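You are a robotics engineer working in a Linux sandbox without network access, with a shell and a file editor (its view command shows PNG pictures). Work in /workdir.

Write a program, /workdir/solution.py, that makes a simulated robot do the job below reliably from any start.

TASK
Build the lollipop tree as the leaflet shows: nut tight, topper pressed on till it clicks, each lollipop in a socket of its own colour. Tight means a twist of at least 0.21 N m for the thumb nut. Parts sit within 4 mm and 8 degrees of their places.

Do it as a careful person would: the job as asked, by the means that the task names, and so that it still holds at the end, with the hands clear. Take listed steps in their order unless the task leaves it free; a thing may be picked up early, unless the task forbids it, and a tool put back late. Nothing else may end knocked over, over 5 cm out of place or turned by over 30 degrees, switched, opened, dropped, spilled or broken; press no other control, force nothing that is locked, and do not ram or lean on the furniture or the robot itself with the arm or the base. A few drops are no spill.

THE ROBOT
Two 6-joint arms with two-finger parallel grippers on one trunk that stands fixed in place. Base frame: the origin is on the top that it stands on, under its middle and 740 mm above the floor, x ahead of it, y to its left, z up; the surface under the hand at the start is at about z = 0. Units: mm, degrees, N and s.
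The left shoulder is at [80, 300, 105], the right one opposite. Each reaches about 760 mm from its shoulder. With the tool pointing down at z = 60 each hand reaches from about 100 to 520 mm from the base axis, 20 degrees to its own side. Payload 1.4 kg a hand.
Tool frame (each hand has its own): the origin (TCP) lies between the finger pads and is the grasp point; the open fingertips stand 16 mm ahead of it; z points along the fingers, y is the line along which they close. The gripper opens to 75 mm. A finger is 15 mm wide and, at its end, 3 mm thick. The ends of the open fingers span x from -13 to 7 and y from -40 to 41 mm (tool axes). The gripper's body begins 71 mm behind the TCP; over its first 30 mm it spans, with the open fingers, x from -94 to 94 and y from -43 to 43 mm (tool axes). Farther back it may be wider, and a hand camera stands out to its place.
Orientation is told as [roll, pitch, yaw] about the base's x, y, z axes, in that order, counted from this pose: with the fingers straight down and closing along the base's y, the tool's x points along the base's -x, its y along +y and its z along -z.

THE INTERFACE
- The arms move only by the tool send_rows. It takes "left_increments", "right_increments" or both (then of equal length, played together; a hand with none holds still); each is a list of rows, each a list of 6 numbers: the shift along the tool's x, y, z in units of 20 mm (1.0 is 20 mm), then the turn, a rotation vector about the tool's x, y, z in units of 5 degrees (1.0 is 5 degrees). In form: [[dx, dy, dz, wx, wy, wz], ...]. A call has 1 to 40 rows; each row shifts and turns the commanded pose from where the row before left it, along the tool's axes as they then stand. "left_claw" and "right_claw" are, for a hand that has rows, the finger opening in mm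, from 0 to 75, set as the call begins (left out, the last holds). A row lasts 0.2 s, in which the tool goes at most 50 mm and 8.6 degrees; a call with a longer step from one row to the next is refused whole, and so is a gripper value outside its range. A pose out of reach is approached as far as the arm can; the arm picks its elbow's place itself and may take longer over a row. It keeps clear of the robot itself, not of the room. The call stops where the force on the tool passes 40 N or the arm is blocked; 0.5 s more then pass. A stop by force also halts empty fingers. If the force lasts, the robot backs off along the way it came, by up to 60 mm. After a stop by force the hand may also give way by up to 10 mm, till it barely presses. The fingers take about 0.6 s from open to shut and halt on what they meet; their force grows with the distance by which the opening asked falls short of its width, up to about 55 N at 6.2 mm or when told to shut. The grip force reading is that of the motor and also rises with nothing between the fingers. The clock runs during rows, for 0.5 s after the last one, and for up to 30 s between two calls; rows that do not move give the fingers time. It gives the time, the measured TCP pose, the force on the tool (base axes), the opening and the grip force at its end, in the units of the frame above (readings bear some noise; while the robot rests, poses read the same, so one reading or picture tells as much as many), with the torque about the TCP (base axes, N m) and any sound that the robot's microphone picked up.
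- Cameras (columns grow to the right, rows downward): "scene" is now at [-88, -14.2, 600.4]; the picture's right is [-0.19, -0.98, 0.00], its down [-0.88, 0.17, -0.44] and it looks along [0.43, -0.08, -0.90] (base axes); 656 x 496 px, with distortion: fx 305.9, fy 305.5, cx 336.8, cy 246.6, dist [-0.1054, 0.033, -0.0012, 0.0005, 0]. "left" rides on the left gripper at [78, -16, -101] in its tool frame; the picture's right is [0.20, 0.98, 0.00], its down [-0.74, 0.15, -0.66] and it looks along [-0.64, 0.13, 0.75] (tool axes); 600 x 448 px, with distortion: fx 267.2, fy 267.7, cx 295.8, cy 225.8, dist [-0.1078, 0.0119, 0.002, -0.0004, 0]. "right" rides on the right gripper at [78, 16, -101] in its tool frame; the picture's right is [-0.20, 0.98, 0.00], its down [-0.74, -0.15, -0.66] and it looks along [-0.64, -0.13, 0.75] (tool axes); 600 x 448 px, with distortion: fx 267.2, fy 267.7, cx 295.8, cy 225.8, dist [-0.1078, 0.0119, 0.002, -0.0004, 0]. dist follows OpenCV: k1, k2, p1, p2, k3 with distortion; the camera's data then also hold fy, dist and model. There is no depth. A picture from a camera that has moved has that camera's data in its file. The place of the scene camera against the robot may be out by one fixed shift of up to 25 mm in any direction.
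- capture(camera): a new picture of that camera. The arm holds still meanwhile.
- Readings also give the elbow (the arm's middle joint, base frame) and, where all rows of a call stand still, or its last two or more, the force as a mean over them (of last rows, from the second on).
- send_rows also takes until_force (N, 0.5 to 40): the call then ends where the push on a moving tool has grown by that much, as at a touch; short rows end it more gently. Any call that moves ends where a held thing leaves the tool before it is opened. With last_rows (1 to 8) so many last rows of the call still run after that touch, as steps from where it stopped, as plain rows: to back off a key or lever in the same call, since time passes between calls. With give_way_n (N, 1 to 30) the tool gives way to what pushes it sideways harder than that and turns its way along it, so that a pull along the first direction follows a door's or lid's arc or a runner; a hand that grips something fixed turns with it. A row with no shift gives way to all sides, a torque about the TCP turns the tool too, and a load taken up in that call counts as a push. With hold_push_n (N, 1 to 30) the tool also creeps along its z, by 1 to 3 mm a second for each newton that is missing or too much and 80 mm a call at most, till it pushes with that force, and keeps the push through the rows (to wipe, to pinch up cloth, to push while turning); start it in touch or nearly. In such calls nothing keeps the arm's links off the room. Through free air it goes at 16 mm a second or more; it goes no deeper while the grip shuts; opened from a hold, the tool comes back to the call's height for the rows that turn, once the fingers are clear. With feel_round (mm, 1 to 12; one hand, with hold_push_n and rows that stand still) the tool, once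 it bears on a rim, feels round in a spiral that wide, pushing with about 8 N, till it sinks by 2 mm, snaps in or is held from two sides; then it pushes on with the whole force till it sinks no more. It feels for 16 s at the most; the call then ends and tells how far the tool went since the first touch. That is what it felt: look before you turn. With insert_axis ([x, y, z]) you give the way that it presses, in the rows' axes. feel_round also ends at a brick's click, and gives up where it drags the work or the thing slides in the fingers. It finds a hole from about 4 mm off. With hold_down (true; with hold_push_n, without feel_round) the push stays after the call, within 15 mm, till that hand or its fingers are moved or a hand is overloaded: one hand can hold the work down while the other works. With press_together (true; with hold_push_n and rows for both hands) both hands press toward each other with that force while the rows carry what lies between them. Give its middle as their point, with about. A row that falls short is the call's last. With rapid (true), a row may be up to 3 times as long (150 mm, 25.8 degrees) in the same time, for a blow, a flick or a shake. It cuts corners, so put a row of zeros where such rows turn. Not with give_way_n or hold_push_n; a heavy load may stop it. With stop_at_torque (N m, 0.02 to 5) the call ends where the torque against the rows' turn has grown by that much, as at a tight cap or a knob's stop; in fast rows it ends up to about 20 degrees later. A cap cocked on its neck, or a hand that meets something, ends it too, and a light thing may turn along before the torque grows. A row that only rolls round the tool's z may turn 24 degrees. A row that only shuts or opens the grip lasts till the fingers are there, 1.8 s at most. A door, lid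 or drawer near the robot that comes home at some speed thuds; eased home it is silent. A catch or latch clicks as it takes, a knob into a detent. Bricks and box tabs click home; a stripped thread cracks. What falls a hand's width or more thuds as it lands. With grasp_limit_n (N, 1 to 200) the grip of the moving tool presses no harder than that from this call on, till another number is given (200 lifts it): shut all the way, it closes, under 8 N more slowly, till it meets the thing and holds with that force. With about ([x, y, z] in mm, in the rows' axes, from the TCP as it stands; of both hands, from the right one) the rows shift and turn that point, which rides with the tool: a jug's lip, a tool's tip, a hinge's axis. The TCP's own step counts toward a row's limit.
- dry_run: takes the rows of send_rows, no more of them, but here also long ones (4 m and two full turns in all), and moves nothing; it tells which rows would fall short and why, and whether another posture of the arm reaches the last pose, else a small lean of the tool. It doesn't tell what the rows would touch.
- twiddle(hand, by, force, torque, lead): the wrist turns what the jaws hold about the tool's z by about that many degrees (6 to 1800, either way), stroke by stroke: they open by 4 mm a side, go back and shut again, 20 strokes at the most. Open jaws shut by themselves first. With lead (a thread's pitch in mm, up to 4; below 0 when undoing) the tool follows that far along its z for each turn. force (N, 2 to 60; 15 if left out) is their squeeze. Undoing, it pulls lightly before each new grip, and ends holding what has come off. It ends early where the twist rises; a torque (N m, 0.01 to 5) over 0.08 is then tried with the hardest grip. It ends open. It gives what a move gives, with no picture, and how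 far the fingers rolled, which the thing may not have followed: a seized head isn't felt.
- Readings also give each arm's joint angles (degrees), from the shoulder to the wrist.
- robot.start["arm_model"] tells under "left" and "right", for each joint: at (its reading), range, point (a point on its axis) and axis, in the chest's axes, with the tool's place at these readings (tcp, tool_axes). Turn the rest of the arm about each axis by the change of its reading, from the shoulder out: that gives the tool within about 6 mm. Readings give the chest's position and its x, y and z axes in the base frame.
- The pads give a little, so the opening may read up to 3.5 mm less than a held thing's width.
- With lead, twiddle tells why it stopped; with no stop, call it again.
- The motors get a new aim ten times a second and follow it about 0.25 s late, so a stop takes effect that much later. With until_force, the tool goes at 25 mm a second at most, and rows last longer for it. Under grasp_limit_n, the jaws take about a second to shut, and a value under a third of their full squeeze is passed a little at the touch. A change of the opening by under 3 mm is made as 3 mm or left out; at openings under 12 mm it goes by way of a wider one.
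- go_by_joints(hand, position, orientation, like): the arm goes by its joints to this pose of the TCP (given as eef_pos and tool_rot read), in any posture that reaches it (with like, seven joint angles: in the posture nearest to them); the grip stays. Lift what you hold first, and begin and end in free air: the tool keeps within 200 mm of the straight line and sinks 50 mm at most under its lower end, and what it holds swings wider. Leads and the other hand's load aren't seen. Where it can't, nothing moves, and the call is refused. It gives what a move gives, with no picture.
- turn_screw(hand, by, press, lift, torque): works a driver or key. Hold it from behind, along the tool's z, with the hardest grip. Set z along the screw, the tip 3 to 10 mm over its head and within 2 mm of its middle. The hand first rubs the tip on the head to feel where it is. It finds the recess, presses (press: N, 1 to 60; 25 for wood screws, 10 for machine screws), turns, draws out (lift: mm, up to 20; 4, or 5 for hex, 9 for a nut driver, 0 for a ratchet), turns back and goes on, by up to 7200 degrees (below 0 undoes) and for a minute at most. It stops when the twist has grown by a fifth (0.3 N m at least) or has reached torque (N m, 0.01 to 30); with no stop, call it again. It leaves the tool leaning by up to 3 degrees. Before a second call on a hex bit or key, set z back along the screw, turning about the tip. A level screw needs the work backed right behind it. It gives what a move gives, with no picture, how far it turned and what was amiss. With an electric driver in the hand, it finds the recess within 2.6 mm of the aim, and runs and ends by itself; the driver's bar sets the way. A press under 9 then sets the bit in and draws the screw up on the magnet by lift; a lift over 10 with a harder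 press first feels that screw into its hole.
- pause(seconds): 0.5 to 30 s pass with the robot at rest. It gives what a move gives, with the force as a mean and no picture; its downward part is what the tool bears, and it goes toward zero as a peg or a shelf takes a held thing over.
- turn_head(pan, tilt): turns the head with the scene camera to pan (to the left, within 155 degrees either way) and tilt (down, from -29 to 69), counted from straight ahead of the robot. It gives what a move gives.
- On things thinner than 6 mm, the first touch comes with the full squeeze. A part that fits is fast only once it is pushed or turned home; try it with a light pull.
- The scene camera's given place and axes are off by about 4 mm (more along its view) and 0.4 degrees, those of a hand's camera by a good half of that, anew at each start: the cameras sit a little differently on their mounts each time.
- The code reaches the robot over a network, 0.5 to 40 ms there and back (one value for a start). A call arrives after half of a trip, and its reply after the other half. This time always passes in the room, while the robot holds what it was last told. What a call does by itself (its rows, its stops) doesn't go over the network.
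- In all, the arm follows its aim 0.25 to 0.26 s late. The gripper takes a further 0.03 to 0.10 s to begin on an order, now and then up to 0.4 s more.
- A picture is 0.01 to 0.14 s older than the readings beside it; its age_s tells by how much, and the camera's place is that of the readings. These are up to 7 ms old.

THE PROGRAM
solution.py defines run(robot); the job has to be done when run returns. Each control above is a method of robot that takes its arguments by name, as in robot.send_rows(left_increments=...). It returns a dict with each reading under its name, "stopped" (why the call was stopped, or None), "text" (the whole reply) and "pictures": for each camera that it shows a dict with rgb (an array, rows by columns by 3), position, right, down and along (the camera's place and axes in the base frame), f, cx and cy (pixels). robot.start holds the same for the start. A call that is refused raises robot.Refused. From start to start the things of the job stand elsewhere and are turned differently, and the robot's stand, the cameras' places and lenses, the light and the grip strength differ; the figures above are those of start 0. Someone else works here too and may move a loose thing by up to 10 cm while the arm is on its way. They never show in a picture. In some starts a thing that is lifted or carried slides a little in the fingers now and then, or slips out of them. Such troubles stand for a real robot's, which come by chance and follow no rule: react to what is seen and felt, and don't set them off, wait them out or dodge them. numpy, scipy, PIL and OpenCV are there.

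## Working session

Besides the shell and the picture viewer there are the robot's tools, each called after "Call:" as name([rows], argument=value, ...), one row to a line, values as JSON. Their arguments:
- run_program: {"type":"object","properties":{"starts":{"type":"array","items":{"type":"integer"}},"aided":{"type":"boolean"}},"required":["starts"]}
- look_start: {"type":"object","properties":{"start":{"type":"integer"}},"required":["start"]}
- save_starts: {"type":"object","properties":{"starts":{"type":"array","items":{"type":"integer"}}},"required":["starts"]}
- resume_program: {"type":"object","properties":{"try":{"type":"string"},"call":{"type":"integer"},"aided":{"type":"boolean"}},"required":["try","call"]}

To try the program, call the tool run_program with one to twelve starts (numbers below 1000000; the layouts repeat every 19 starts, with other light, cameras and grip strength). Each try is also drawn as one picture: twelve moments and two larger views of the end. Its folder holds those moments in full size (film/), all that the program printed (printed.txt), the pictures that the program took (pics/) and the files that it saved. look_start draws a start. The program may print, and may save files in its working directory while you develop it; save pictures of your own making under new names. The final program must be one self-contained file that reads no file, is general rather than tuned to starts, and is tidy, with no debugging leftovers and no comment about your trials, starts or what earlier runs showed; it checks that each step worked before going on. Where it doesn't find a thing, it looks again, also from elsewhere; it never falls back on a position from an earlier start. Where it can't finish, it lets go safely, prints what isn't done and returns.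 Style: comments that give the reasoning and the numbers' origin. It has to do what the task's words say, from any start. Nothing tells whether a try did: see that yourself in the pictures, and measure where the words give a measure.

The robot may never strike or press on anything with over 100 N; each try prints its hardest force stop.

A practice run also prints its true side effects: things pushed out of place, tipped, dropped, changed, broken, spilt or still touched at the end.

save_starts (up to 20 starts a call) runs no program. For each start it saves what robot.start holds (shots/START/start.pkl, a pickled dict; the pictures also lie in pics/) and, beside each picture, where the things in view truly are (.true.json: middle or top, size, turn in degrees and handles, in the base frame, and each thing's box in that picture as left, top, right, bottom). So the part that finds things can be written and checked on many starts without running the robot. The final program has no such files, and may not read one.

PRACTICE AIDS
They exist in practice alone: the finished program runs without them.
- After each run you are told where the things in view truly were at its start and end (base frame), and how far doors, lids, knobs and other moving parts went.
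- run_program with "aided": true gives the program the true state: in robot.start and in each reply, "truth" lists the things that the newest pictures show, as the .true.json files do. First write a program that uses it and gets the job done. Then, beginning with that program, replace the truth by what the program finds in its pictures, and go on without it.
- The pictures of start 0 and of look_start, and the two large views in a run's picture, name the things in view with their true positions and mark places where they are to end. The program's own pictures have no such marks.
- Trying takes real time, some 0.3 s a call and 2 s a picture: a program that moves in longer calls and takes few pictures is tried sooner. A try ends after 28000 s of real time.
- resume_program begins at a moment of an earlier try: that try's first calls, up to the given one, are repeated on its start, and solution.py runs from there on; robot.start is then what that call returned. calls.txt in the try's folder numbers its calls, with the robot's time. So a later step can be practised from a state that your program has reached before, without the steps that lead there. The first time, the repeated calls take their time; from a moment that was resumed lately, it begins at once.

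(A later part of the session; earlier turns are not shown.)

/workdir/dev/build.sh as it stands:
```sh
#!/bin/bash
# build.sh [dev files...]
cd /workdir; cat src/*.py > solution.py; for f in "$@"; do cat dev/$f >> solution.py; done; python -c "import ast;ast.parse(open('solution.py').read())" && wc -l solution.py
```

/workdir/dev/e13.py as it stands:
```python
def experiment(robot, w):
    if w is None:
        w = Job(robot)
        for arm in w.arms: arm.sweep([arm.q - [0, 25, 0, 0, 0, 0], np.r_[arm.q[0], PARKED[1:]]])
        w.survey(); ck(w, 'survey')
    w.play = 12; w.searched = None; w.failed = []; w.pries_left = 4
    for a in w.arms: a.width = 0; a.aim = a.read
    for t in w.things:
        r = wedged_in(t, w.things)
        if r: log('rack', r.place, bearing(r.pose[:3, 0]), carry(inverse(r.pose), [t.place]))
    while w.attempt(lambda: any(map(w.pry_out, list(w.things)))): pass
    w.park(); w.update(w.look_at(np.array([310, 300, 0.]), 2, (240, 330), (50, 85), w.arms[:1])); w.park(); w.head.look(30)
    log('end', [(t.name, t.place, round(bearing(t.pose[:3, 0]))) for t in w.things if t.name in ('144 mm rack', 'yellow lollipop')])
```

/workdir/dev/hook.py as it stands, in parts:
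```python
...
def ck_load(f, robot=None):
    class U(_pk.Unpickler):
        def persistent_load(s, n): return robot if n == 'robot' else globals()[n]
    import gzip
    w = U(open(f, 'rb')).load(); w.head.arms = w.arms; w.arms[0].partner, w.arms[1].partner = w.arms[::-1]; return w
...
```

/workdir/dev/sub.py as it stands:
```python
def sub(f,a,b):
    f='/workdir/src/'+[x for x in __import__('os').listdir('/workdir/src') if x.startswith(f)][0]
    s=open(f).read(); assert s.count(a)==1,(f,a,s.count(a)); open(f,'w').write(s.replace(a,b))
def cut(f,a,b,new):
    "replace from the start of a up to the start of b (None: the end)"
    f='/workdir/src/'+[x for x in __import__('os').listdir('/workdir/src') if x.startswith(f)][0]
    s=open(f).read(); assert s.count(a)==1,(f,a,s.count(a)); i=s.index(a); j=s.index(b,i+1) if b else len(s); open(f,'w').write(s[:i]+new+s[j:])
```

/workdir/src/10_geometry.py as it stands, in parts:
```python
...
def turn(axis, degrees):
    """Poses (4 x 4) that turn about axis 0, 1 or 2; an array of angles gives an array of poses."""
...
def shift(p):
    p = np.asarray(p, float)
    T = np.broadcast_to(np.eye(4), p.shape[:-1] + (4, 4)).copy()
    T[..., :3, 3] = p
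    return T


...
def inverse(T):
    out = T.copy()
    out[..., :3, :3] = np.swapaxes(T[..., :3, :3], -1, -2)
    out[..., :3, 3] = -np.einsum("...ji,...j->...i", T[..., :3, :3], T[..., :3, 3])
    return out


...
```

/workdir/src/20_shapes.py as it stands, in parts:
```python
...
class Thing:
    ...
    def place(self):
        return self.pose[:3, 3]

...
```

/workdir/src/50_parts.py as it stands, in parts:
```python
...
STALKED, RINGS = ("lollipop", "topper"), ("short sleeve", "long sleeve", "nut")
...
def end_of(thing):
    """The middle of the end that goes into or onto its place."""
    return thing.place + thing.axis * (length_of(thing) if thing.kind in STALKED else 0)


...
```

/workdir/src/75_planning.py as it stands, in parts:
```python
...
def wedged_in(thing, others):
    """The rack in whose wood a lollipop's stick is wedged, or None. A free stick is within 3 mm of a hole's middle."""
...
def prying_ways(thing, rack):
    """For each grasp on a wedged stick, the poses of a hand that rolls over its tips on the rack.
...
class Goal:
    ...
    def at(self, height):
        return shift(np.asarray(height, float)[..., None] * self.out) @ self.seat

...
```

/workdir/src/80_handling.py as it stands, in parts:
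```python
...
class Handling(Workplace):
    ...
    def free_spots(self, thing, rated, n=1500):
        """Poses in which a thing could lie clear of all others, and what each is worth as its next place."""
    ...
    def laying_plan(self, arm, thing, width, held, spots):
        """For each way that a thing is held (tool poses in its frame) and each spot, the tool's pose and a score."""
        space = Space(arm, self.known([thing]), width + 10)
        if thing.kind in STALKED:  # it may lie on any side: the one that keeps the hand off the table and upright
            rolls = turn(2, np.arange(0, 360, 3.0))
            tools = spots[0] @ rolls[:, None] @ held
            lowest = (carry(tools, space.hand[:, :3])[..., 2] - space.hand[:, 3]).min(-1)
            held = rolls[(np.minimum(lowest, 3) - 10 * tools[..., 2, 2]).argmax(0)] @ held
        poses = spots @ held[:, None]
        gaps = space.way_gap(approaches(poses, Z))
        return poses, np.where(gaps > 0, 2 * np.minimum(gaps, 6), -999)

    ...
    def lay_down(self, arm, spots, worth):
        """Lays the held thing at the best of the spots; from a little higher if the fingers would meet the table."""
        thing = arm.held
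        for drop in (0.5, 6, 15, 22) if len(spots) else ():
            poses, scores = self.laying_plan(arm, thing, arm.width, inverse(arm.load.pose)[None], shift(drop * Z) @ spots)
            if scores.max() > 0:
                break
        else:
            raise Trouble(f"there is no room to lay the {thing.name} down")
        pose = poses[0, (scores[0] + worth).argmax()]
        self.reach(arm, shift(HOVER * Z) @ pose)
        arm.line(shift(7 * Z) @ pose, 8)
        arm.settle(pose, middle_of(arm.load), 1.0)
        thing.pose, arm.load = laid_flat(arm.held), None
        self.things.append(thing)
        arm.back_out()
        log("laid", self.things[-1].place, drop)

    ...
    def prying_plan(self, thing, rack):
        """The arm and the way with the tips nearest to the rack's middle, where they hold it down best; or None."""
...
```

```bash
cd /workdir; python - <<'E'
exec(open('/workdir/dev/sub.py').read())
sub('80','''            held = rolls[(np.minimum(lowest, 3) - 10 * tools[..., 2, 2]).argmax(0)] @ held
''','''            steep = np.abs(tools[..., 2, 1]) > 0.5  # it would stay on the lower finger
            held = rolls[(np.minimum(lowest, 3) - 10 * tools[..., 2, 2] - 99 * steep).argmax(0)] @ held
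''')
sub('80','''        """Lays the held thing at the best of the spots; from a little higher if the fingers would meet the table."""
        thing = arm.held
        for drop in (0.5, 6, 15, 22) if len(spots) else ():
            poses, scores = self.laying_plan(arm, thing, arm.width, inverse(arm.load.pose)[None], shift(drop * Z) @ spots)
''','''        """Lays the held thing at the best of the spots; from a little higher if the hand would meet the table."""
        thing = arm.held
        for drop in (0.5, 6, 15, 22) if len(spots) else ():
            raised = shift(drop * Z) @ spots @ turn(1, drop / 2 * (thing.kind in STALKED))  # a stalk's end stays low
            poses, scores = self.laying_plan(arm, thing, arm.width, inverse(arm.load.pose)[None], raised)
''')
E
cat > /tmp/p2.py <<'E'
exec(open('/workdir/dev/lib.py').read())
def log(*a): print(*a)
for f in ['023_start0/ck_60_survey.pkl']+[g[14:] for g in glob.glob('/workdir/runs/059_start*/ck_*_survey.pkl')]:
  w=ck_load('/workdir/runs/'+f); w.play=12; w.failed=[]
  for a in w.arms: a.width=0
  thing=[t for t in w.things if wedged_in(t,w.things)][0]; rk=wedged_in(thing,w.things)
  arm,k=w.prying_plan(thing,rk); way=prying_ways(thing,rk)[k]
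  load=thing.at(inverse(way[0])@thing.pose); print(f,k,load.place,load.axis)
  spots,worth=w.free_spots(thing,None)
  for drop in (0.5,6,15,22):
    poses,scores=w.laying_plan(arm,thing,3.8,inverse(load.pose)[None],shift(drop*Z)@spots@turn(1,drop/2)); P=poses[0,(scores[0]+worth).argmax()]; h=load.at(P@load.pose)
    print('  ',drop,len(spots),(scores>0).sum(),P[2,:3],P[:3,3],h.place[2].round(1),end_of(h)[2].round(1), scores.max().round(1))
E
python /tmp/p2.py
```

```text
023_start0/ck_60_survey.pkl 120 [ 20.     0.   -39.15] [-0.6 -0.   0.8]
   0.5 183 0 [-0.7   0.01 -0.71] [124.3  125.91  -0.37] 13.6 2.1 -999.0
   6 183 0 [-0.66  0.01 -0.75] [125.02 125.93   3.14] 19.1 3.9 -999.0
   15 183 0 [-0.6   0.01 -0.8 ] [126.4  125.96   8.98] 28.1 7.0 -999.0
   22 183 61 [-0.55  0.01 -0.83] [173.46  61.25  13.6 ] 35.1 9.5 1.1
059_start76/ck_60_survey.pkl 49 [ 20.     0.   -37.97] [-0.52 -0.    0.86]
   0.5 172 0 [-0.77  0.01 -0.64] [147.91  85.69   4.81] 13.6 2.1 -999.0
   6 172 0 [-0.74  0.01 -0.67] [148.18  86.07   8.31] 19.1 3.9 -999.0
   15 172 40 [-0.68  0.01 -0.73] [148.76  86.85  14.08] 28.1 7.0 3.5
   22 172 53 [-0.64  0.01 -0.77] [149.32  87.6   18.63] 35.1 9.5 11.9
059_start38/ck_60_survey.pkl 49 [ 20.     0.   -39.96] [-0.52  0.    0.86]
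   0.5 181 0 [-0.77 -0.01 -0.64] [143.18  82.32   3.55] 13.6 2.1 -999.0
   6 181 0 [-0.74 -0.01 -0.67] [143.52  82.72   6.97] 19.1 3.9 -999.0
   15 181 34 [-0.68 -0.01 -0.73] [144.21  83.56  12.63] 28.1 7.0 0.6
   22 181 52 [-0.64 -0.01 -0.77] [144.87  84.34  17.1 ] 35.1 9.5 8.9
059_start114/ck_61_survey.pkl 120 [ 20.     0.   -39.78] [-0.6  0.   0.8]
   0.5 185 0 [-0.7   0.02 -0.71] [162.25  57.16  -0.82] 13.6 2.1 -999.0
   6 185 0 [-0.66  0.02 -0.75] [162.35  57.9    2.68] 19.1 3.9 -999.0
   15 185 0 [-0.6   0.02 -0.8 ] [162.55  59.3    8.48] 28.1 7.0 -999.0
   22 185 0 [-0.55  0.02 -0.83] [162.73  60.56  13.08] 35.1 9.5 -999.0
059_start57/ck_60_survey.pkl 85 [ 20.    -0.   -40.43] [-0.56  0.    0.83]
   0.5 157 0 [-0.74 -0.02 -0.68] [153.48  76.13   0.97] 13.6 2.1 -999.0
   6 157 0 [-0.7  -0.02 -0.71] [153.85  76.67   4.4 ] 19.1 3.9 -999.0
   15 157 0 [-0.64 -0.02 -0.76] [154.58  77.73  10.1 ] 28.1 7.0 -999.0
   22 157 53 [-0.6  -0.02 -0.8 ] [155.24  78.7   14.61] 35.1 9.5 3.3
059_start19/ck_61_survey.pkl 120 [ 20.    -0.   -39.91] [-0.6 -0.   0.8]
   0.5 166 0 [-0.7   0.02 -0.71] [145.61 135.52  -0.91] 13.6 2.1 -999.0
   6 166 0 [-0.66  0.02 -0.75] [146.1  134.95   2.58] 19.1 3.9 -999.0
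   15 166 0 [-0.6   0.02 -0.8 ] [147.02 133.86   8.38] 28.1 7.0 -999.0
   22 166 0 [-0.55  0.02 -0.83] [147.85 132.89  12.97] 35.1 9.5 -999.0
059_start95/ck_61_survey.pkl 120 [ 20.    -0.   -41.25] [-0.6 -0.   0.8]
   0.5 157 0 [-0.7   0.02 -0.71] [158.03  80.93  -1.87] 13.6 2.1 -999.0
   6 157 0 [-0.66  0.02 -0.75] [158.6   81.48   1.58] 19.1 3.9 -999.0
   15 157 0 [-0.6   0.02 -0.8 ] [159.68  82.53   7.31] 28.1 7.0 -999.0
   22 157 0 [-0.55  0.02 -0.83] [160.65  83.46  11.86] 35.1 9.5 -999.0
```

```bash
cd /workdir; python - <<'E'
exec(open('/workdir/dev/sub.py').read())
sub('80','''        for drop in (0.5, 6, 15, 22) if len(spots) else ():
            raised = shift(drop * Z) @ spots @ turn(1, drop / 2 * (thing.kind in STALKED))  # a stalk's end stays low
            poses, scores = self.laying_plan(arm, thing, arm.width, inverse(arm.load.pose)[None], raised)
''','''        for drop in (0.5, 6, 12, 18, 24) if len(spots) else ():
            poses, scores = self.laying_plan(arm, thing, arm.width, inverse(arm.load.pose)[None], shift(drop * Z) @ spots)
''')
E
sed -i 's/for drop in (0.5,6,15,22)/for drop in (12,18,24)/; s/@spots@turn(1,drop\/2)/@spots/' /tmp/p2.py; python /tmp/p2.py
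```

```text
023_start0/ck_60_survey.pkl 120 [ 20.     0.   -39.15] [-0.6 -0.   0.8]
   12 183 0 [-0.7   0.01 -0.71] [124.24 125.91  11.31] 25.1 13.9 -999.0
   18 183 45 [-0.7   0.01 -0.71] [175.73  58.72  17.31] 31.1 19.9 10.4
   24 183 50 [-0.7   0.01 -0.71] [175.73  58.72  23.31] 37.1 25.9 12.0
059_start76/ck_60_survey.pkl 49 [ 20.     0.   -37.97] [-0.52 -0.    0.86]
   12 172 32 [-0.77  0.01 -0.63] [147.88  85.66  16.49] 25.1 13.9 10.1
   18 172 35 [-0.77  0.01 -0.63] [147.88  85.66  22.49] 31.1 19.9 12.0
   24 172 39 [-0.77  0.01 -0.63] [147.88  85.66  28.49] 37.1 25.9 12.0
059_start38/ck_60_survey.pkl 49 [ 20.     0.   -39.96] [-0.52  0.    0.86]
   12 181 20 [-0.77 -0.01 -0.63] [143.15  82.28  15.24] 25.1 13.9 7.6
   18 181 24 [-0.77 -0.01 -0.63] [143.15  82.28  21.24] 31.1 19.9 12.0
   24 181 29 [-0.77 -0.01 -0.63] [143.15  82.28  27.24] 37.1 25.9 12.0
059_start114/ck_61_survey.pkl 120 [ 20.     0.   -39.78] [-0.6  0.   0.8]
   12 185 0 [-0.7   0.02 -0.71] [162.24  57.1   10.86] 25.1 13.9 -999.0
   18 185 47 [-0.7   0.02 -0.71] [162.24  57.1   16.86] 31.1 19.9 9.3
   24 185 53 [-0.7   0.02 -0.71] [162.24  57.1   22.86] 37.1 25.9 12.0
059_start57/ck_60_survey.pkl 85 [ 20.    -0.   -40.43] [-0.56  0.    0.83]
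   12 157 32 [-0.74 -0.02 -0.67] [153.45  76.09  12.65] 25.1 13.9 1.5
   18 157 35 [-0.74 -0.02 -0.67] [153.45  76.09  18.65] 31.1 19.9 12.0
   24 157 39 [-0.74 -0.02 -0.67] [153.45  76.09  24.65] 37.1 25.9 12.0
059_start19/ck_61_survey.pkl 120 [ 20.    -0.   -39.91] [-0.6 -0.   0.8]
   12 166 0 [-0.7   0.02 -0.71] [145.57 135.56  10.77] 25.1 13.9 -999.0
   18 166 42 [-0.7   0.02 -0.71] [205.32 146.16  16.77] 31.1 19.9 9.1
   24 166 48 [-0.7   0.02 -0.71] [206.87  68.46  22.77] 37.1 25.9 12.0
059_start95/ck_61_survey.pkl 120 [ 20.    -0.   -41.25] [-0.6 -0.   0.8]
   12 157 0 [-0.7   0.02 -0.71] [157.99  80.88   9.82] 25.1 13.9 -999.0
   18 157 41 [-0.7   0.02 -0.71] [157.99  80.88  15.82] 31.1 19.9 7.1
   24 157 46 [-0.7   0.02 -0.71] [157.99  80.88  21.82] 37.1 25.9 12.0
```

```bash
cd /workdir; rm -f dev/resume.txt; dev/build.sh hook.py e13.py
```

```text
2837 solution.py
```

Call:
run_program(starts=[19,95,114,57], aided=true)

```text
start 19: the program ran to its end; ended at 221 s after 103 calls; force stops 6, the hardest at 40 N; side effects: none; picture: runs/060_start19/film.png
truly, at the start (base frame, mm): short sleeve middle [485.0, 202.0, 11.0], turned -13.0 degrees; long sleeve middle [312.0, 422.0, 23.0], turned -7.0 degrees; large tier middle [325.0, 115.0, 15.0], turned -89.0 degrees; small tier middle [324.0, -253.0, 15.0], turned 13.0 degrees; red lollipop middle [141.0, -32.0, 9.0], turned 76.0 degrees; yellow lollipop middle [273.0, -493.0, 9.0], turned 78.0 degrees; red lollipop middle [259.0, -555.0, 9.0], turned 91.0 degrees; yellow lollipop middle [348.0, 326.0, 51.0], turned 108.0 degrees; red lollipop middle [180.0, -387.0, 9.0], turned 151.0 degrees; yellow lollipop middle [453.0, -32.0, 9.0], turned -5.0 degrees; red lollipop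 middle [167.0, 216.0, 9.0], turned -56.0 degrees; yellow lollipop middle [495.0, 290.0, 9.0], turned 19.0 degrees; green lollipop middle [130.0, -134.0, 9.0], turned -158.0 degrees; purple lollipop middle [82.0, 62.0, 9.0], turned 15.0 degrees; orange lollipop middle [112.0, -498.0, 9.0], turned -120.0 degrees; green lollipop middle [424.0, 395.0, 9.0], turned -146.0 degrees
truly, at the end (base frame, mm): short sleeve middle [485.0, 202.0, 11.0], turned -13.0 degrees; long sleeve middle [312.0, 422.0, 23.0], turned -7.0 degrees; large tier middle [325.0, 115.0, 15.0], turned -89.0 degrees; small tier middle [324.0, -253.0, 15.0], turned 13.0 degrees; red lollipop middle [141.0, -32.0, 9.0], turned 76.0 degrees; yellow lollipop middle [217.0, 81.0, 8.0], turned 3.0 degrees; red lollipop middle [180.0, -387.0, 9.0], turned 151.0 degrees; yellow lollipop middle [453.0, -32.0, 9.0], turned -5.0 degrees; red lollipop middle [167.0, 216.0, 9.0], turned -56.0 degrees; yellow lollipop middle [495.0, 290.0, 9.0], turned 19.0 degrees; green lollipop middle [130.0, -134.0, 9.0], turned -158.0 degrees; purple lollipop middle [82.0, 62.0, 9.0], turned 15.0 degrees; green lollipop middle [424.0, 395.0, 9.0], turned -146.0 degrees; purple lollipop middle [447.0, -320.0, 9.0], turned -159.0 degrees; thumb nut middle [453.0, -225.0, 7.0], turned 119.0 degrees; pink topper middle [536.0, -370.0, 18.0], turned -89.0 degrees

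start 95: the program ran to its end; ended at 217 s after 103 calls; force stops 2, the hardest at 40 N; side effects: none; picture: runs/060_start95/film.png
truly, at the start (base frame, mm): short sleeve middle [485.0, 202.0, 11.0], turned -13.0 degrees; long sleeve middle [312.0, 422.0, 23.0], turned -7.0 degrees; large tier middle [325.0, 115.0, 15.0], turned -89.0 degrees; small tier middle [324.0, -253.0, 15.0], turned 13.0 degrees; red lollipop middle [141.0, -32.0, 9.0], turned 76.0 degrees; yellow lollipop middle [273.0, -493.0, 9.0], turned 78.0 degrees; red lollipop middle [259.0, -555.0, 9.0], turned 91.0 degrees; yellow lollipop middle [348.0, 326.0, 51.0], turned 108.0 degrees; red lollipop middle [180.0, -387.0, 9.0], turned 151.0 degrees; yellow lollipop middle [453.0, -32.0, 9.0], turned -5.0 degrees; red lollipop middle [167.0, 216.0, 9.0], turned -56.0 degrees; yellow lollipop middle [495.0, 290.0, 9.0], turned 19.0 degrees; green lollipop middle [130.0, -134.0, 9.0], turned -158.0 degrees; purple lollipop middle [82.0, 62.0, 9.0], turned 15.0 degrees; orange lollipop middle [112.0, -498.0, 9.0], turned -120.0 degrees; green lollipop middle [424.0, 395.0, 9.0], turned -146.0 degrees
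truly, at the end (base frame, mm): short sleeve middle [485.0, 202.0, 11.0], turned -13.0 degrees; long sleeve middle [312.0, 422.0, 23.0], turned -7.0 degrees; large tier middle [325.0, 115.0, 15.0], turned -89.0 degrees; small tier middle [324.0, -253.0, 15.0], turned 13.0 degrees; red lollipop middle [141.0, -32.0, 9.0], turned 76.0 degrees; yellow lollipop middle [206.0, 136.0, 8.0], turned 118.0 degrees; red lollipop middle [180.0, -387.0, 9.0], turned 151.0 degrees; yellow lollipop middle [453.0, -32.0, 9.0], turned -5.0 degrees; red lollipop middle [167.0, 216.0, 9.0], turned -56.0 degrees; yellow lollipop middle [495.0, 290.0, 9.0], turned 19.0 degrees; green lollipop middle [130.0, -134.0, 9.0], turned -158.0 degrees; purple lollipop middle [78.0, 61.0, 8.0], turned 19.0 degrees; green lollipop middle [424.0, 395.0, 9.0], turned -146.0 degrees; purple lollipop middle [447.0, -320.0, 9.0], turned -159.0 degrees; thumb nut middle [453.0, -225.0, 7.0], turned 119.0 degrees; pink topper middle [536.0, -370.0, 18.0], turned -89.0 degrees

start 114: the program ran to its end; ended at 224 s after 106 calls; force stops 3, the hardest at 40 N; side effects: none; picture: runs/060_start114/film.png
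truly, at the start (base frame, mm): short sleeve middle [485.0, 202.0, 11.0], turned -13.0 degrees; long sleeve middle [312.0, 422.0, 23.0], turned -7.0 degrees; large tier middle [325.0, 115.0, 15.0], turned -89.0 degrees; small tier middle [324.0, -253.0, 15.0], turned 13.0 degrees; red lollipop middle [141.0, -32.0, 9.0], turned 76.0 degrees; yellow lollipop middle [273.0, -493.0, 9.0], turned 78.0 degrees; red lollipop middle [259.0, -555.0, 9.0], turned 91.0 degrees; yellow lollipop middle [348.0, 326.0, 51.0], turned 108.0 degrees; red lollipop middle [180.0, -387.0, 9.0], turned 151.0 degrees; yellow lollipop middle [453.0, -32.0, 9.0], turned -5.0 degrees; red lollipop middle [167.0, 216.0, 9.0], turned -56.0 degrees; yellow lollipop middle [495.0, 290.0, 9.0], turned 19.0 degrees; green lollipop middle [130.0, -134.0, 9.0], turned -158.0 degrees; purple lollipop middle [82.0, 62.0, 9.0], turned 15.0 degrees; orange lollipop middle [112.0, -498.0, 9.0], turned -120.0 degrees; green lollipop middle [424.0, 395.0, 9.0], turned -146.0 degrees
truly, at the end (base frame, mm): short sleeve middle [485.0, 202.0, 11.0], turned -13.0 degrees; long sleeve middle [312.0, 422.0, 23.0], turned -7.0 degrees; large tier middle [325.0, 115.0, 15.0], turned -89.0 degrees; small tier middle [324.0, -253.0, 15.0], turned 13.0 degrees; red lollipop middle [141.0, -32.0, 9.0], turned 76.0 degrees; yellow lollipop middle [172.0, 96.0, 8.0], turned 67.0 degrees; red lollipop middle [180.0, -387.0, 9.0], turned 151.0 degrees; yellow lollipop middle [453.0, -32.0, 9.0], turned -5.0 degrees; red lollipop middle [167.0, 216.0, 9.0], turned -56.0 degrees; yellow lollipop middle [495.0, 290.0, 9.0], turned 19.0 degrees; green lollipop middle [130.0, -134.0, 9.0], turned -158.0 degrees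; purple lollipop middle [82.0, 62.0, 9.0], turned 15.0 degrees; green lollipop middle [424.0, 395.0, 9.0], turned -146.0 degrees; purple lollipop middle [447.0, -320.0, 9.0], turned -159.0 degrees; thumb nut middle [453.0, -225.0, 7.0], turned 119.0 degrees; pink topper middle [536.0, -370.0, 18.0], turned -89.0 degrees

start 57: the program ran to its end; ended at 219 s after 107 calls; force stops 4, the hardest at 40 N; side effects: none; picture: runs/060_start57/film.png
truly, at the start (base frame, mm): short sleeve middle [485.0, 202.0, 11.0], turned -13.0 degrees; long sleeve middle [312.0, 422.0, 23.0], turned -7.0 degrees; large tier middle [325.0, 115.0, 15.0], turned -89.0 degrees; small tier middle [324.0, -253.0, 15.0], turned 13.0 degrees; red lollipop middle [141.0, -32.0, 9.0], turned 76.0 degrees; yellow lollipop middle [273.0, -493.0, 9.0], turned 78.0 degrees; red lollipop middle [259.0, -555.0, 9.0], turned 91.0 degrees; yellow lollipop middle [348.0, 326.0, 51.0], turned 108.0 degrees; red lollipop middle [180.0, -387.0, 9.0], turned 151.0 degrees; yellow lollipop middle [453.0, -32.0, 9.0], turned -5.0 degrees; red lollipop middle [167.0, 216.0, 9.0], turned -56.0 degrees; yellow lollipop middle [495.0, 290.0, 9.0], turned 19.0 degrees; green lollipop middle [130.0, -134.0, 9.0], turned -158.0 degrees; purple lollipop middle [82.0, 62.0, 9.0], turned 15.0 degrees; orange lollipop middle [112.0, -498.0, 9.0], turned -120.0 degrees; green lollipop middle [424.0, 395.0, 9.0], turned -146.0 degrees
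truly, at the end (base frame, mm): short sleeve middle [485.0, 202.0, 11.0], turned -13.0 degrees; long sleeve middle [312.0, 422.0, 23.0], turned -7.0 degrees; large tier middle [325.0, 115.0, 15.0], turned -89.0 degrees; small tier middle [324.0, -253.0, 15.0], turned 13.0 degrees; red lollipop middle [141.0, -32.0, 9.0], turned 76.0 degrees; yellow lollipop middle [113.0, 85.0, 13.0], turned -46.0 degrees; red lollipop middle [180.0, -387.0, 9.0], turned 151.0 degrees; yellow lollipop middle [453.0, -32.0, 9.0], turned -5.0 degrees; red lollipop middle [167.0, 216.0, 9.0], turned -56.0 degrees; yellow lollipop middle [495.0, 290.0, 9.0], turned 19.0 degrees; green lollipop middle [130.0, -134.0, 9.0], turned -158.0 degrees; purple lollipop middle [81.0, 61.0, 8.0], turned 15.0 degrees; green lollipop middle [424.0, 395.0, 9.0], turned -146.0 degrees; purple lollipop middle [447.0, -320.0, 9.0], turned -159.0 degrees; thumb nut middle [453.0, -225.0, 7.0], turned 119.0 degrees; pink topper middle [536.0, -370.0, 18.0], turned -89.0 degrees
```

```bash
cd /workdir; for s in 19 95 114 57; do echo == $s; grep -E "rack|laid|TROUBLE|plan" runs/060_start$s/log.txt | cut -c1-200; python - <<E
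import pickle
L=pickle.load(open('runs/060_start$s/log.pkl','rb'))
print([(i,r['text'].split('heard:')[1][:10]) for i,(n,k,r) in enumerate(L) if 'heard' in r.get('text','')])
print([(i,r['stopped'][:140]) for i,(n,k,r) in enumerate(L) if r.get('stopped')])
E
done
```

```text
== 19
62 rack [313.3 296.1   0.1] 5.07 [[35.2 26.  85. ]]
62 pry plan ('left', np.int64(120))
88 rack 0.79 [14.3 -7.5 -0.5] 16.97 1.8 (array([325., 329.,  79.]), 106.0, 79)
95 laid [207.1 129.   13.1] 18
103 end [('144 mm rack', array([327.6, 288.6,  -0.3]), 17), ('yellow lollipop', array([ 299.1, -501.1,   13.1]), -13), ('yellow lollipop', array([503.3, 258.7,  13.1]), -71), ('yellow lollipop', array
[]
[(74, 'stopped in row 5 (left hand): the force on the tool passed its limit at 40 N (the readings are from after the stop); the commanded pose is n'), (75, 'stopped in row 9 (left hand): the force on the tool passed its limit at 40 N (the readings are from after the stop); the commanded pose is n'), (76, 'stopped in row 10 (left hand): the force on the tool passed its limit at 40 N (the readings are from after the stop); the commanded pose is '), (77, 'stopped in row 1 (left hand): the force on the tool passed its limit at 40 N (the readings are from after the stop); the commanded pose is n'), (80, 'stopped in row 4 (left hand): the force on the tool passed its limit at 40 N (the readings are from after the stop); the commanded pose is n'), (81, 'stopped in row 9 (left hand): the force on the tool passed its limit at 40 N (the readings are from after the stop); the commanded pose is n')]
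== 95
61 rack [311.3 298.2   0.2] 5.36 [[34.6 26.6 84.2]]
61 pry plan ('left', np.int64(120))
86 rack 0.78 [  9.6 -15.3  -0.7] 18.45 1.7 (array([329., 327.,  80.]), 108.0, 80)
95 laid [163.4 109.8  13.1] 12
103 end [('144 mm rack', array([321. , 282.9,  -0.5]), 18), ('yellow lollipop', array([ 301.6, -499.2,   13.1]), -12), ('yellow lollipop', array([501.8, 261.6,  13.1]), -70), ('yellow lollipop', array
[]
[(71, 'stopped in row 4 (left hand): the force on the tool passed its limit at 40 N (the readings are from after the stop); the commanded pose is n'), (72, 'stopped in row 9 (left hand): the force on the tool passed its limit at 40 N (the readings are from after the stop); the commanded pose is n')]
== 114
61 rack [310.7 299.2   0.1] 5.48 [[34.5 25.5 83.9]]
61 pry plan ('left', np.int64(120))
89 rack 0.77 [  6.5 -14.9  -0.5] 17.94 1.6 (array([324., 324.,  82.]), 108.0, 80)
98 laid [119.  118.5  13.1] 18
106 end [('144 mm rack', array([317.2, 284.3,  -0.4]), 18), ('yellow lollipop', array([ 302.2, -498.9,   13.1]), -12), ('yellow lollipop', array([501. , 262.7,  13.1]), -70), ('yellow lollipop', array
[]
[(75, 'stopped in row 2 (left hand): the force on the tool passed its limit at 40 N (the readings are from after the stop); the commanded pose is n'), (76, 'stopped in row 11 (left hand): the force on the tool passed its limit at 40 N (the readings are from after the stop); the commanded pose is '), (77, 'stopped in row 5 (left hand): the force on the tool passed its limit at 40 N (the readings are from after the stop); the commanded pose is n')]
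== 57
61 rack [318.8 291.9   0.3] 3.88 [[34.3 25.8 85.2]]
61 pry plan ('left', np.int64(49))
89 rack 0.62 [ 5.3 -1.9 -0.6] 12.16 2.3 (array([338., 324.,  70.]), 101.0, 80)
99 laid [154.8 118.2  13.1] 12
107 end [('144 mm rack', array([324.1, 290. ,  -0.3]), 12), ('yellow lollipop', array([508.3, 250.2,  13.1]), -72), ('yellow lollipop', array([ 288.6, -505.5,   13.1]), -14), ('yellow lollipop', array
[]
[(76, 'stopped in row 5 (left hand): the force on the tool passed its limit at 40 N (the readings are from after the stop); the commanded pose is n'), (77, 'stopped in row 1 (left hand): the force on the tool passed its limit at 40 N (the readings are from after the stop); the commanded pose is n'), (78, 'stopped in row 9 (left hand): the force on the tool passed its limit at 40 N (the readings are from after the stop); the commanded pose is n'), (82, 'stopped in row 5 (left hand): the force on the tool passed its limit at 40 N (the readings are from after the stop); the commanded pose is n')]
```

```bash
cd /workdir; cat src/65_finding.py
```

```text
# ----------------------------------------------------------------------------------------------
# Finding things
# ----------------------------------------------------------------------------------------------

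CELL = 4.0
# Cells over all that the arms can reach, and somewhat more.
GRID = np.stack(np.meshgrid(np.arange(-200, 900, CELL), np.arange(-1000, 1000, CELL), [0.0], indexing="ij"), -1)[:, :, 0]

# How far a first guess may be out (see Fit), for a thing that rests on the table and for any other.
RESTING, LOOSE = (6, 6, 0.3, 0.2, 0.2, 6), (6, 6, 6, 6, 6, 6)


def table_colour(view):
    """The median colour of the table's wood in a view."""
    rgb = view.rgb[::6, ::6][view.free[::6, ::6] > 0]
    wood = rgb[(likeness(tint(rgb), "wood") > 0.5) & (rgb[:, 0] > 45)]
    return np.median(wood if len(wood) > 50 else rgb, 0)


def stands_out(rgb, tints, colour, table):
    """From 0 to 1, how much pixels look like this colour rather than like the table."""
    if colour == "white":  # twice the wood's blue in the same light, and a third more in a shadow
        return likeness(tints, colour) * np.clip(np.log((rgb[..., 2] + 6) / (table[2] + 6)) / 0.25 - 1, 0, 1)
    if colour == "pine":  # yellower than the table by 0.2, and lighter
        yellower = np.clip((tints[1] - tint(table)[1]) / 0.1 - 0.4, 0, 1)
        return yellower * (tints[0] > 0.15) * (tints[1] < 0.75) * np.clip(rgb[..., 1] / table[1] * 3 - 2.2, 0, 1)
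    return likeness(tints, colour)


def from_above(views, colours, z):
    """For each colour a map of the cells at this height: the share of the views that show it there."""
    points, weights = (GRID + Z * z).astype(np.float32), np.full(GRID.shape[:2], 0.02, np.float32)
    maps = np.zeros((len(colours),) + GRID.shape[:2], np.float32)
    for view in views:
        rays = points - view.eye.astype(np.float32)
        pixels = view.lens.pixels(rays @ view.pose[:3, :3].astype(np.float32))
        shown = sample(view.free, pixels, False) > 0
        weight = unit(rays[shown])[:, 2] ** 2  # a flat view is easily blocked
        rgb = sample(view.rgb, pixels[shown]).astype(np.float32)
        tints, table = tint(rgb), table_colour(view)
        weights[shown] += weight
        for colour, share in zip(colours, maps):
            share[shown] += weight * stands_out(rgb, tints, colour, table)
    return maps / weights


def stencil(half, radius, yaw=0.0, rim=12.0):
    """A filter that answers 1 to a rounded rectangle with nothing of its colour in a rim round it."""
    n = int((norm(half) + radius + rim) / CELL) + 1
    cells = np.stack(np.meshgrid(*[np.arange(-n, n + 1) * CELL] * 2, [0.0], indexing="ij"), -1)[:, :, 0]
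    out = Solid(turn(2, yaw), (*half, 1e4), radius, 0, None).distance(cells)
    inside, round_it = out < 0, (out > CELL) & (out < CELL + rim)
    return (inside / inside.sum() - round_it / round_it.sum()).astype(np.float32)


def best_place(shares, half, radius=0.0, yaws=(0,), rim=12.0, allowed=True):
    """The score and pose at which a map looks most like a rounded rectangle."""
    best = (-1.0, None)
    for yaw in yaws:
        scores = cv2.filter2D(shares, -1, stencil(half, radius, yaw, rim), borderType=cv2.BORDER_CONSTANT) * allowed
        cell = np.unravel_index(scores.argmax(), scores.shape)
        if scores[cell] > best[0]:
            best = (scores[cell], shift(GRID[cell]) @ turn(2, yaw))
    return best


def nearest_views(views, point, most=6):
    shown = [view for view in views if view.sees(point)]
    return sorted(shown, key=lambda view: -view.scale(point) * np.sqrt(max(unit(view.eye - point)[2], 0)))[:most]


def turn_by_sockets(tier, views, most):
    """The tier turned about its axis, by so many degrees at most, till its sockets' colours match the pictures."""
    yaws = np.arange(-most, most, 2.0)
    scores = np.zeros(len(yaws))
    for socket, view in product(tier.solids[2:], views):
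        middles = carry(tier.pose @ turn(2, yaws), [socket.pose[:3, 3]])[:, 0]
        scores += likeness(tint(view.colours(middles)), socket.colour)
    return tier.at(tier.pose @ turn(2, yaws[ndimage.gaussian_filter1d(scores, 2, mode="wrap").argmax()]))


def sphere_of_directions(n):
    k = np.arange(n) + 0.5
    z = 1 - 2 * k / n
    return heading(k * 137.508) * np.sqrt(1 - z * z)[:, None] + Z * z[:, None]


DIRECTIONS = sphere_of_directions(7000)  # 2.4 degrees apart: 3 mm at a stick's end


def stick_scores(thing, views, directions):
    """How well a white stick (or the topper's stem and foot) shows along each direction from the ball."""
    last = thing.solids[-1]
    along = np.linspace(26, length_of(thing) - 4, 8)
    scores = np.zeros(len(directions))
    for view in views:
        size = 2 * int((last.radius + 4) * view.scale(thing.place)) + 3
        blue = np.log(view.rgb[..., 2].astype(np.float32) + 6)
        ridge = cv2.morphologyEx(blue, cv2.MORPH_TOPHAT, np.ones((size, size), np.uint8))
        white = np.clip(ridge / 0.5, 0, 1) * likeness(tint(view.rgb), "white") * view.free
        points = thing.place + directions[:, None] * along[:, None]
        # Seen end on, a stick would be no more than the ball's own band or glint.
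        clear = norm(np.cross(points - thing.place, unit(thing.place - view.eye))) > thing.solids[0].skin + 2
        scores += (sample(white.astype(np.float32), view.pixels(points)) * clear).mean(1)
        if thing.kind == "lollipop":
            scores += 0.3 * likeness(tint(view.colours(thing.place + 20 * directions)), thing.colour)
    return scores / len(views)


def laid_flat(thing):
    """The pose in which a thing would rest on the table, with its place and heading as they are."""
    if thing.kind in RINGS and abs(thing.axis[2]) < 0.7:
        return shift([*thing.place[:2], width_of(thing) / 2]) @ turn(2, bearing(thing.axis)) @ turn(1, 90)
    if thing.kind not in STALKED:
        return shift(thing.place * [1, 1, 0]) @ turn(2, bearing(thing.pose[:3, 0]))
    # It lies on the band round its ball, which stands 0.5 mm proud, and on its other end.
    last, height = thing.solids[-1], thing.solids[0].skin + 0.5
    dip = np.degrees(np.arcsin((height - last.radius - last.flare) / length_of(thing)))
    return shift([*thing.place[:2], height]) @ turn(2, bearing(thing.axis)) @ turn(1, 90 + dip)


def rests(thing):
    flat = laid_flat(thing)
    return abs(flat[2, 3] - thing.place[2]) < 4 and angle(flat[:3, 2], thing.axis) < 5


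def borne(thing, others):
    """Whether the table or another thing bears it. Parts of larger things may pass for one that hangs in the air."""
    if rests(thing) or (thing.kind in STALKED and abs(thing.place[2] - width_of(thing) / 2) < 4):
        return True
    balls, bearers = load_balls(thing), [other for other in others if other.kind not in ("leaflet", "wall")]
    return Obstacles(bearers).gap(balls[None, :, :3], balls[:, 3])[0] < 4


def surest(found):
    return max(found, key=lambda one: one[0])


def fits_by_halves(thing, views, others):
    """Beliefs and poses from three starts along the stalk: the white band halves the ball, and either half may pass for it."""
    starts = thing.pose @ shift(np.outer((0, -0.7, 0.7), thing.solids[0].skin * Z))
    fits = [refit(thing.at(start), views, others, (3.5, 1.5)) for start in starts]
    return [(belief(thing, fit), fit.pose) for fit in fits]


def fit_stalked(thing, views, others):
    """How sure, and in what pose, the views show a lollipop or the topper whose ball's place is roughly known."""
    radius = thing.solids[0].skin
    low = thing.place[2] < radius + 7
    alone = Thing("ball", thing.solids[:1], shift([*thing.place[:2], radius + 0.5]) if low else thing.pose)
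    fit = Fit(alone, views, (6, 6, 1 if low else 12, 1, 1, 1), (6, 2), others)
    if fit.quality < 0.1:
        return 0.0, fit.pose
    thing = thing.at(fit.pose)
    tip = thing.place[2] + DIRECTIONS[:, 2] * length_of(thing) - thing.solids[-1].extent[0] * (thing.place[2] < 40)
    possible = (tip > -4) & (tip < thing.place[2] + 40)  # not through the table, nor steeply up
    axis = DIRECTIONS[possible][(stick_scores(thing, views, DIRECTIONS[possible]) + 0.05 * (tip[possible] < 3)).argmax()]
    found = fits_by_halves(thing.at(frame(thing.place, axis, square_to(axis)[0])), views, others)
    if thing.place[2] > 45 and surest(found)[0] < 0.6:  # on a white tier, only its band tells where the stalk is
        axis = DIRECTIONS[band_scores(thing, views, others, DIRECTIONS).argmax()]
        found += [fit_stalk(thing.at(frame(thing.place, way * axis, square_to(axis)[0])), views[:4], others) for way in (-1, 1)]
    return surest([(sure - 0.4 * (not borne(thing.at(pose), others)), pose) for sure, pose in found])


def fit_ring(thing, middle, views, others):
    """The same for a sleeve or the nut whose middle is roughly known: standing, or else lying or leaning any way."""
    def posed(axis):
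        return thing.at(frame(middle - axis * HEIGHTS[thing.kind] / 2, axis, square_to(axis)[0]))

    def fit_from(axis, views):
        if middle[2] < max(25, HEIGHTS[thing.kind]) and axis[2] in (0, 1):
            return refit(thing.at(laid_flat(posed(axis))), views, others, (8, 3, 1.2))
        return refit(thing.at(Fit(posed(axis), views, (6, 6, 10, 20, 20, 20), (9, 5), others).pose), views, others, (3, 1.2))

    def judged(fit):
        return belief(thing, fit) - 0.4 * (not borne(thing.at(fit.pose), others)), fit.pose

    upright = judged(fit_from(Z, views))
    if upright[0] > 0.7:
        return upright
    axes = [*heading(np.arange(0, 180, 30)), *unit(heading(np.arange(0, 360, 60)) + Z)]
    best = max([fit_from(axis, views[:3]) for axis in axes], key=lambda fit: fit.quality)
    sure, pose = judged(refit(thing.at(best.pose), views, others))
    return surest([upright, (sure - 0.15, pose)])  # with all that freedom, a shape fits something more easily


def band_scores(thing, views, others, directions):
    """From 0 to 1, how well the white band round the ball lies square to each direction."""
    radius, sums, total = thing.solids[0].skin, 0, 20.0
    for view in views:
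        normals = DIRECTIONS[::6][DIRECTIONS[::6] @ unit(view.eye - thing.place) > 0.3]
        points = thing.place + radius * normals
        shown = view.sees(points) & ~hidden(points, view, others)
        pale = 1 - likeness(tint(view.colours(points[shown])), thing.colour)
        band = np.clip((0.21 - np.abs(directions @ normals[shown].T)) / 0.1 + 0.5, 0, 1)  # it is 0.42 radii wide
        sums, total = sums + band @ pale, total + band.sum(1)
    return sums / total


def side_scores(thing, view, others, swings, width):
    """How well the stalk shows if it is swung about the line of sight by each of these angles, and at how many points.

    It is even along its length and has edges, of any kind, on both sides; they are read this far to
    either side. Its upper end may lie up to 2 mm beside the ball's middle, which isn't known better.
    """
    along = np.linspace(thing.solids[0].skin + 3, length_of(thing) - 1, 24)[:, None]
    distances = np.array([solid.distance(Z * along + 30 * X) for solid in thing.solids[1:]])
    radius, white = 30 - distances.min(0)[:, None], np.array([solid.colour == "white" for solid in thing.solids[1:]])[distances.argmin(0)]
    shown, sight = ~hidden(thing.place + thing.axis * along, view, others), unit(thing.place - view.eye)
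    axes = Rotation.from_rotvec(sight * swings[:, None], degrees=True).apply(thing.axis)[:, None]
    across, beside = unit(np.cross(sight, axes)), np.arange(-2, 3.0)[:, None]
    middles = thing.place + axes * along + across * (1 - along / length_of(thing)) * beside[..., None, None]
    sides = [np.clip(norm(np.log((view.colours(middles + side * across * (radius - width)) + 6)
                                 / (view.colours(middles + side * across * (radius + width)) + 6))) / 0.3, 0, 1)
             for side in (-1, 1)]
    rgb = view.colours(middles)
    even = 1 / (1 + (norm(np.diff(np.log(rgb + 6), axis=-2, prepend=np.log(rgb[..., :1, :] + 6))) / 0.3) ** 2)
    pale = np.clip(2 - np.hypot(tint(rgb)[0] - 0.08, tint(rgb)[1] - 0.14) / 0.25, 0, 1)  # the table tints it
    look = np.where(white, even * pale, likeness(tint(rgb), thing.colour))
    scores = ((np.minimum(*sides) + np.mean(sides, 0)) / 2 * look * shown * view.sees(middles)).sum(-1)
    return (scores - 0.3 * beside**2).max(0), (shown & view.sees(thing.place + thing.axis * along)).sum()


def fit_stalk(thing, views, others, grip=0 * Y):
    """How sure, and in what pose, the views show a lollipop or the topper whose ball is known to a few millimetres.

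    On the tree a white stalk shows against white, lighter or darker. So the ball is placed by its
    colour, and the stalk is then swung about it till both its sides lie on edges. The band is too
    coarse to measure by, but keeps the stalk off the edges of other things. What the views leave
    open stays as it was known; in a hand, the stalk hardly swings toward the line of the grip.
    """
    loose = 3 if len(views) > 1 else 1.5  # one view tells the ball's distance badly
    fit = Fit(Thing("ball", thing.solids[:1], thing.pose), views, (loose, loose, loose, 1, 1, 1), (6, 2.5, 1.2), others)
    thing, known, best_band = thing.at(shift(fit.pose[:3, 3] - thing.place) @ thing.pose), thing.axis, 0
    for step, n, width in ((2.0, 40, 1.2), (0.8, 12, 1.2), (0.2, 9, 0.6)):  # degrees, steps to either side, mm
        turns = step * (np.indices((2 * n + 1,) * 2).reshape(2, -1).T - n) @ np.array(square_to(thing.axis))
        directions, sides, points = Rotation.from_rotvec(turns, degrees=True).apply(thing.axis), 0, 0
        for view in views:
            flat = np.cross(unit(thing.place - view.eye), np.r_[[thing.axis], directions])
            swings = angle(flat[0], flat[1:]) * np.sign(directions @ flat[0])
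            tried = np.linspace(swings.min(), swings.max(), 6 * n + 1)
            scores, count = side_scores(thing, view, others, tried, width)
            sides, points = sides + np.interp(swings, tried, ndimage.maximum_filter1d(scores, 3 if step > 1 else 1)), points + count
        bands = band_scores(thing, views, others, directions)
        best_band = max(best_band, bands.max())
        evidence = sides + 60 * np.minimum(bands - best_band + 0.04, 0)  # counted in points of the stalk
        scores = (evidence - 0.8 * np.log1p((angle(directions, known) / 2) ** 2)
                  - np.log1p(((directions - known) @ grip / 0.04) ** 2))
        weights = np.maximum(scores - scores.max() + 0.5, 0) * (angle(directions, directions[scores.argmax()]) < 2)
        thing.pose = frame(thing.place, weights @ directions, thing.pose[:3, 0])
    return min(fit.quality / 0.7, 1.3 * evidence[scores.argmax()] / max(points, 12)), thing.pose


def refit(thing, views, others, reaches=(5, 2.5, 1.2)):
    """Fits a thing from near its pose, held to the table if it rests on that."""
    if not rests(thing):
        fit = Fit(thing, views, (4, 4, 2, 3, 3, 5), reaches, others)
        if not rests(thing.at(fit.pose)):
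            return fit
        thing = thing.at(fit.pose)
    return Fit(thing.at(laid_flat(thing)), views, RESTING, reaches, others)


def belief(thing, fit):
    """From 0 to 1. A ball alone doesn't make a lollipop, nor a white disc a tier."""
    if fit.count.sum() < 12:
        return 0.0
    if thing.kind in STALKED:
        # The white band takes a fifth of the ball's outline. A few points alone match many things.
        shown = min(1, fit.count[0] / 20) * min(1, fit.count[-1] / 12)
        return np.sqrt(min(1, fit.share[0] / 0.8) * fit.share[-1] * shown)
    if "tier" in thing.kind:
        return np.average(fit.share[2:], weights=fit.count[2:] + 1e-3)
    return fit.quality


def turn_by_hole(tier, views):
    """The large tier's sockets repeat every 90 degrees; the dark slot in its hub tells which turn is the true one."""
    spots = carry(tier.pose, heading(np.arange(0, 360, 90)) * 6.5 + HEIGHTS[tier.kind] * Z)  # the slot is 16 by 10
    light = sum(np.log(view.colours(spots) + 6).sum(1) * view.scale(tier.place) ** 2 for view in views if view.sees(spots).all())
    return tier.at(tier.pose @ turn(2, 90 * (tier.kind == "large tier" and np.sum(light * np.array([1, -1, 1, -1])) > 0)))


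def spot_large(thing, views, known, allowed):
    """How well the base, a tier, a rack or the leaflet shows from above, and its pose there.

    A thing that has a pose is sought at that height, and turned about as it was.
    """
    was = np.eye(4) if thing.pose is None else shift(-thing.place * [1, 1, 0]) @ thing.pose
    solid = next(solid for solid in thing.solids if solid.colour)
    for other in known:
        if other.kind in ("base", "large tier", "small tier", "rack"):
            allowed = allowed & (norm((GRID - other.place)[..., :2]) > 70)
    if thing.kind == "leaflet":
        # Its front edge is the line where white begins; further back its image spreads out.
        white = from_above(views, ["white"], 0)[0]
        rising = np.maximum(white - np.roll(ndimage.maximum_filter1d(white, 3, axis=0), 4, axis=0), 0)
        score, pose = best_place(rising, (6, solid.half[1]), yaws=range(-20, 21, 2), allowed=allowed)
        return score, pose @ shift((-5, 0, 0))
    shares = from_above(views, [thing.colour], was[2, 3] + 2 * solid.half[2])[0]
    yaws = range(0, 180, 6) if thing.kind == "rack" else [0]
    score, pose = best_place(shares, solid.half[:2], solid.radius, yaws, allowed=allowed)
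    return score, pose @ was


def find_large(thing, views, known, allowed):
    """Looks for the base, a tier, a rack or the leaflet; gives it posed, or None."""
    score, pose = spot_large(thing, views, known, allowed)
    if score < 0.2:
        return None
    most, thing = 90 if thing.pose is None else 44, thing.at(pose)
    views = nearest_views(views, thing.place + 10 * Z, 8)
    if "tier" in thing.kind:
        thing = turn_by_sockets(thing, views, most)
    fit = refit(thing, views, known, (8, 4, 2))
    if "tier" in thing.kind and belief(thing, fit) < 0.5:  # it may have fallen onto something
        tilts = [shift(12 * Z) @ mounted_about(thing.pose, np.r_[0, 0, 0, 14 * heading(a)]) for a in range(0, 360, 90)]
        fits = [Fit(turn_by_sockets(thing.at(pose), views, most), views, (12, 12, 12, 12, 12, 6), (14, 8, 4, 2), known) for pose in tilts]
        fit = max(fit, *fits, key=lambda one: belief(thing, one) + 0.1 * (one is fit))
    if belief(thing, fit) > 0.3:
        return thing.at(fit.pose)
    return thing if score > 0.3 else None  # before the cameras are calibrated, only the map agrees


def find_small(wanted, views, known, allowed):
    """Looks for lollipops, sleeves, the nut and the topper; gives those found, the surest first."""
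    # Such a thing lies on the table, leans on a rack or stands in one, or has fallen onto a tier.
    heights = [13, 38, 60, 84] + [122, 145] * any(thing.kind == "small tier" and thing.place[2] > 50 for thing in known)
    colours = sorted({"yellow" if thing.colour == "brass" else thing.colour for thing in wanted})
    leads = []
    for z in heights:
        for colour, shares in zip(colours, from_above(views, colours, z)):
            scores = cv2.filter2D(shares, -1, stencil((0, 0), 18 if colour == "pink" else 12.5, rim=8)) * allowed
            peaks = (scores > 0.22) & (scores == ndimage.maximum_filter(scores, 5))
            leads += [(score, colour, point + Z * z) for score, point in zip(scores[peaks], GRID[peaks])]
    found = []
    for score, colour, point in sorted(leads, key=lambda lead: -lead[0] - 0.15 * (lead[2][2] < 20)):
        others = known + [thing for _, thing in found]
        near = nearest_views([view for view in views if view.sees(point) and not hidden(
            point + 25 * unit(view.eye - point)[None], view, others)[0]], point)
        # Colour that known things of that colour account for is no lead.
        alike = [Thing("", solids, thing.pose) for thing in others
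                 for solids in [[s for s in thing.solids if s.colour == colour or s.colour == "brass" == thing.colour]] if solids]
        rays = [point + unit(point - view.eye) * np.arange(-110, 111, 5.0)[:, None] for view in near]
        if not near or np.mean([any(thing.distance(ray).min() < 4 for thing in alike) for ray in rays]) > 0.6:
            continue
        guesses = []
        choice = {t.name: t for t in wanted if t.colour == colour or (t.colour, colour) == ("brass", "yellow")}
        for thing in sorted(choice.values(), key=lambda thing: thing.kind in RINGS):
            if thing.kind in STALKED:
                guesses.append((*fit_stalked(thing.at(shift(point)), near, others), thing))
                if 0.15 < guesses[-1][0] < 0.6 and point[2] < 20:  # it may have rolled between the pictures
                    sure, pose = fit_stalked(thing.at(shift(point)), near[:1], others)
                    guesses += [(sure, pose, thing)] * int(sure > 0.75 and rests(thing.at(pose)))
            elif all(guess[0] < 0.8 for guess in guesses):
                guesses.append((*fit_ring(thing, point, near, others), thing))
        guesses = [(sure, thing.at(pose)) for sure, pose, thing in guesses if sure > 0.45 and all(
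            other.distance(middle_of(thing.at(pose))) > (-6 if other.kind == "trunk" else 3) for other in others if other.kind != "rack")]
        if guesses:
            found.append(surest(guesses))
    return sorted(found, key=lambda guess: -guess[0])
```

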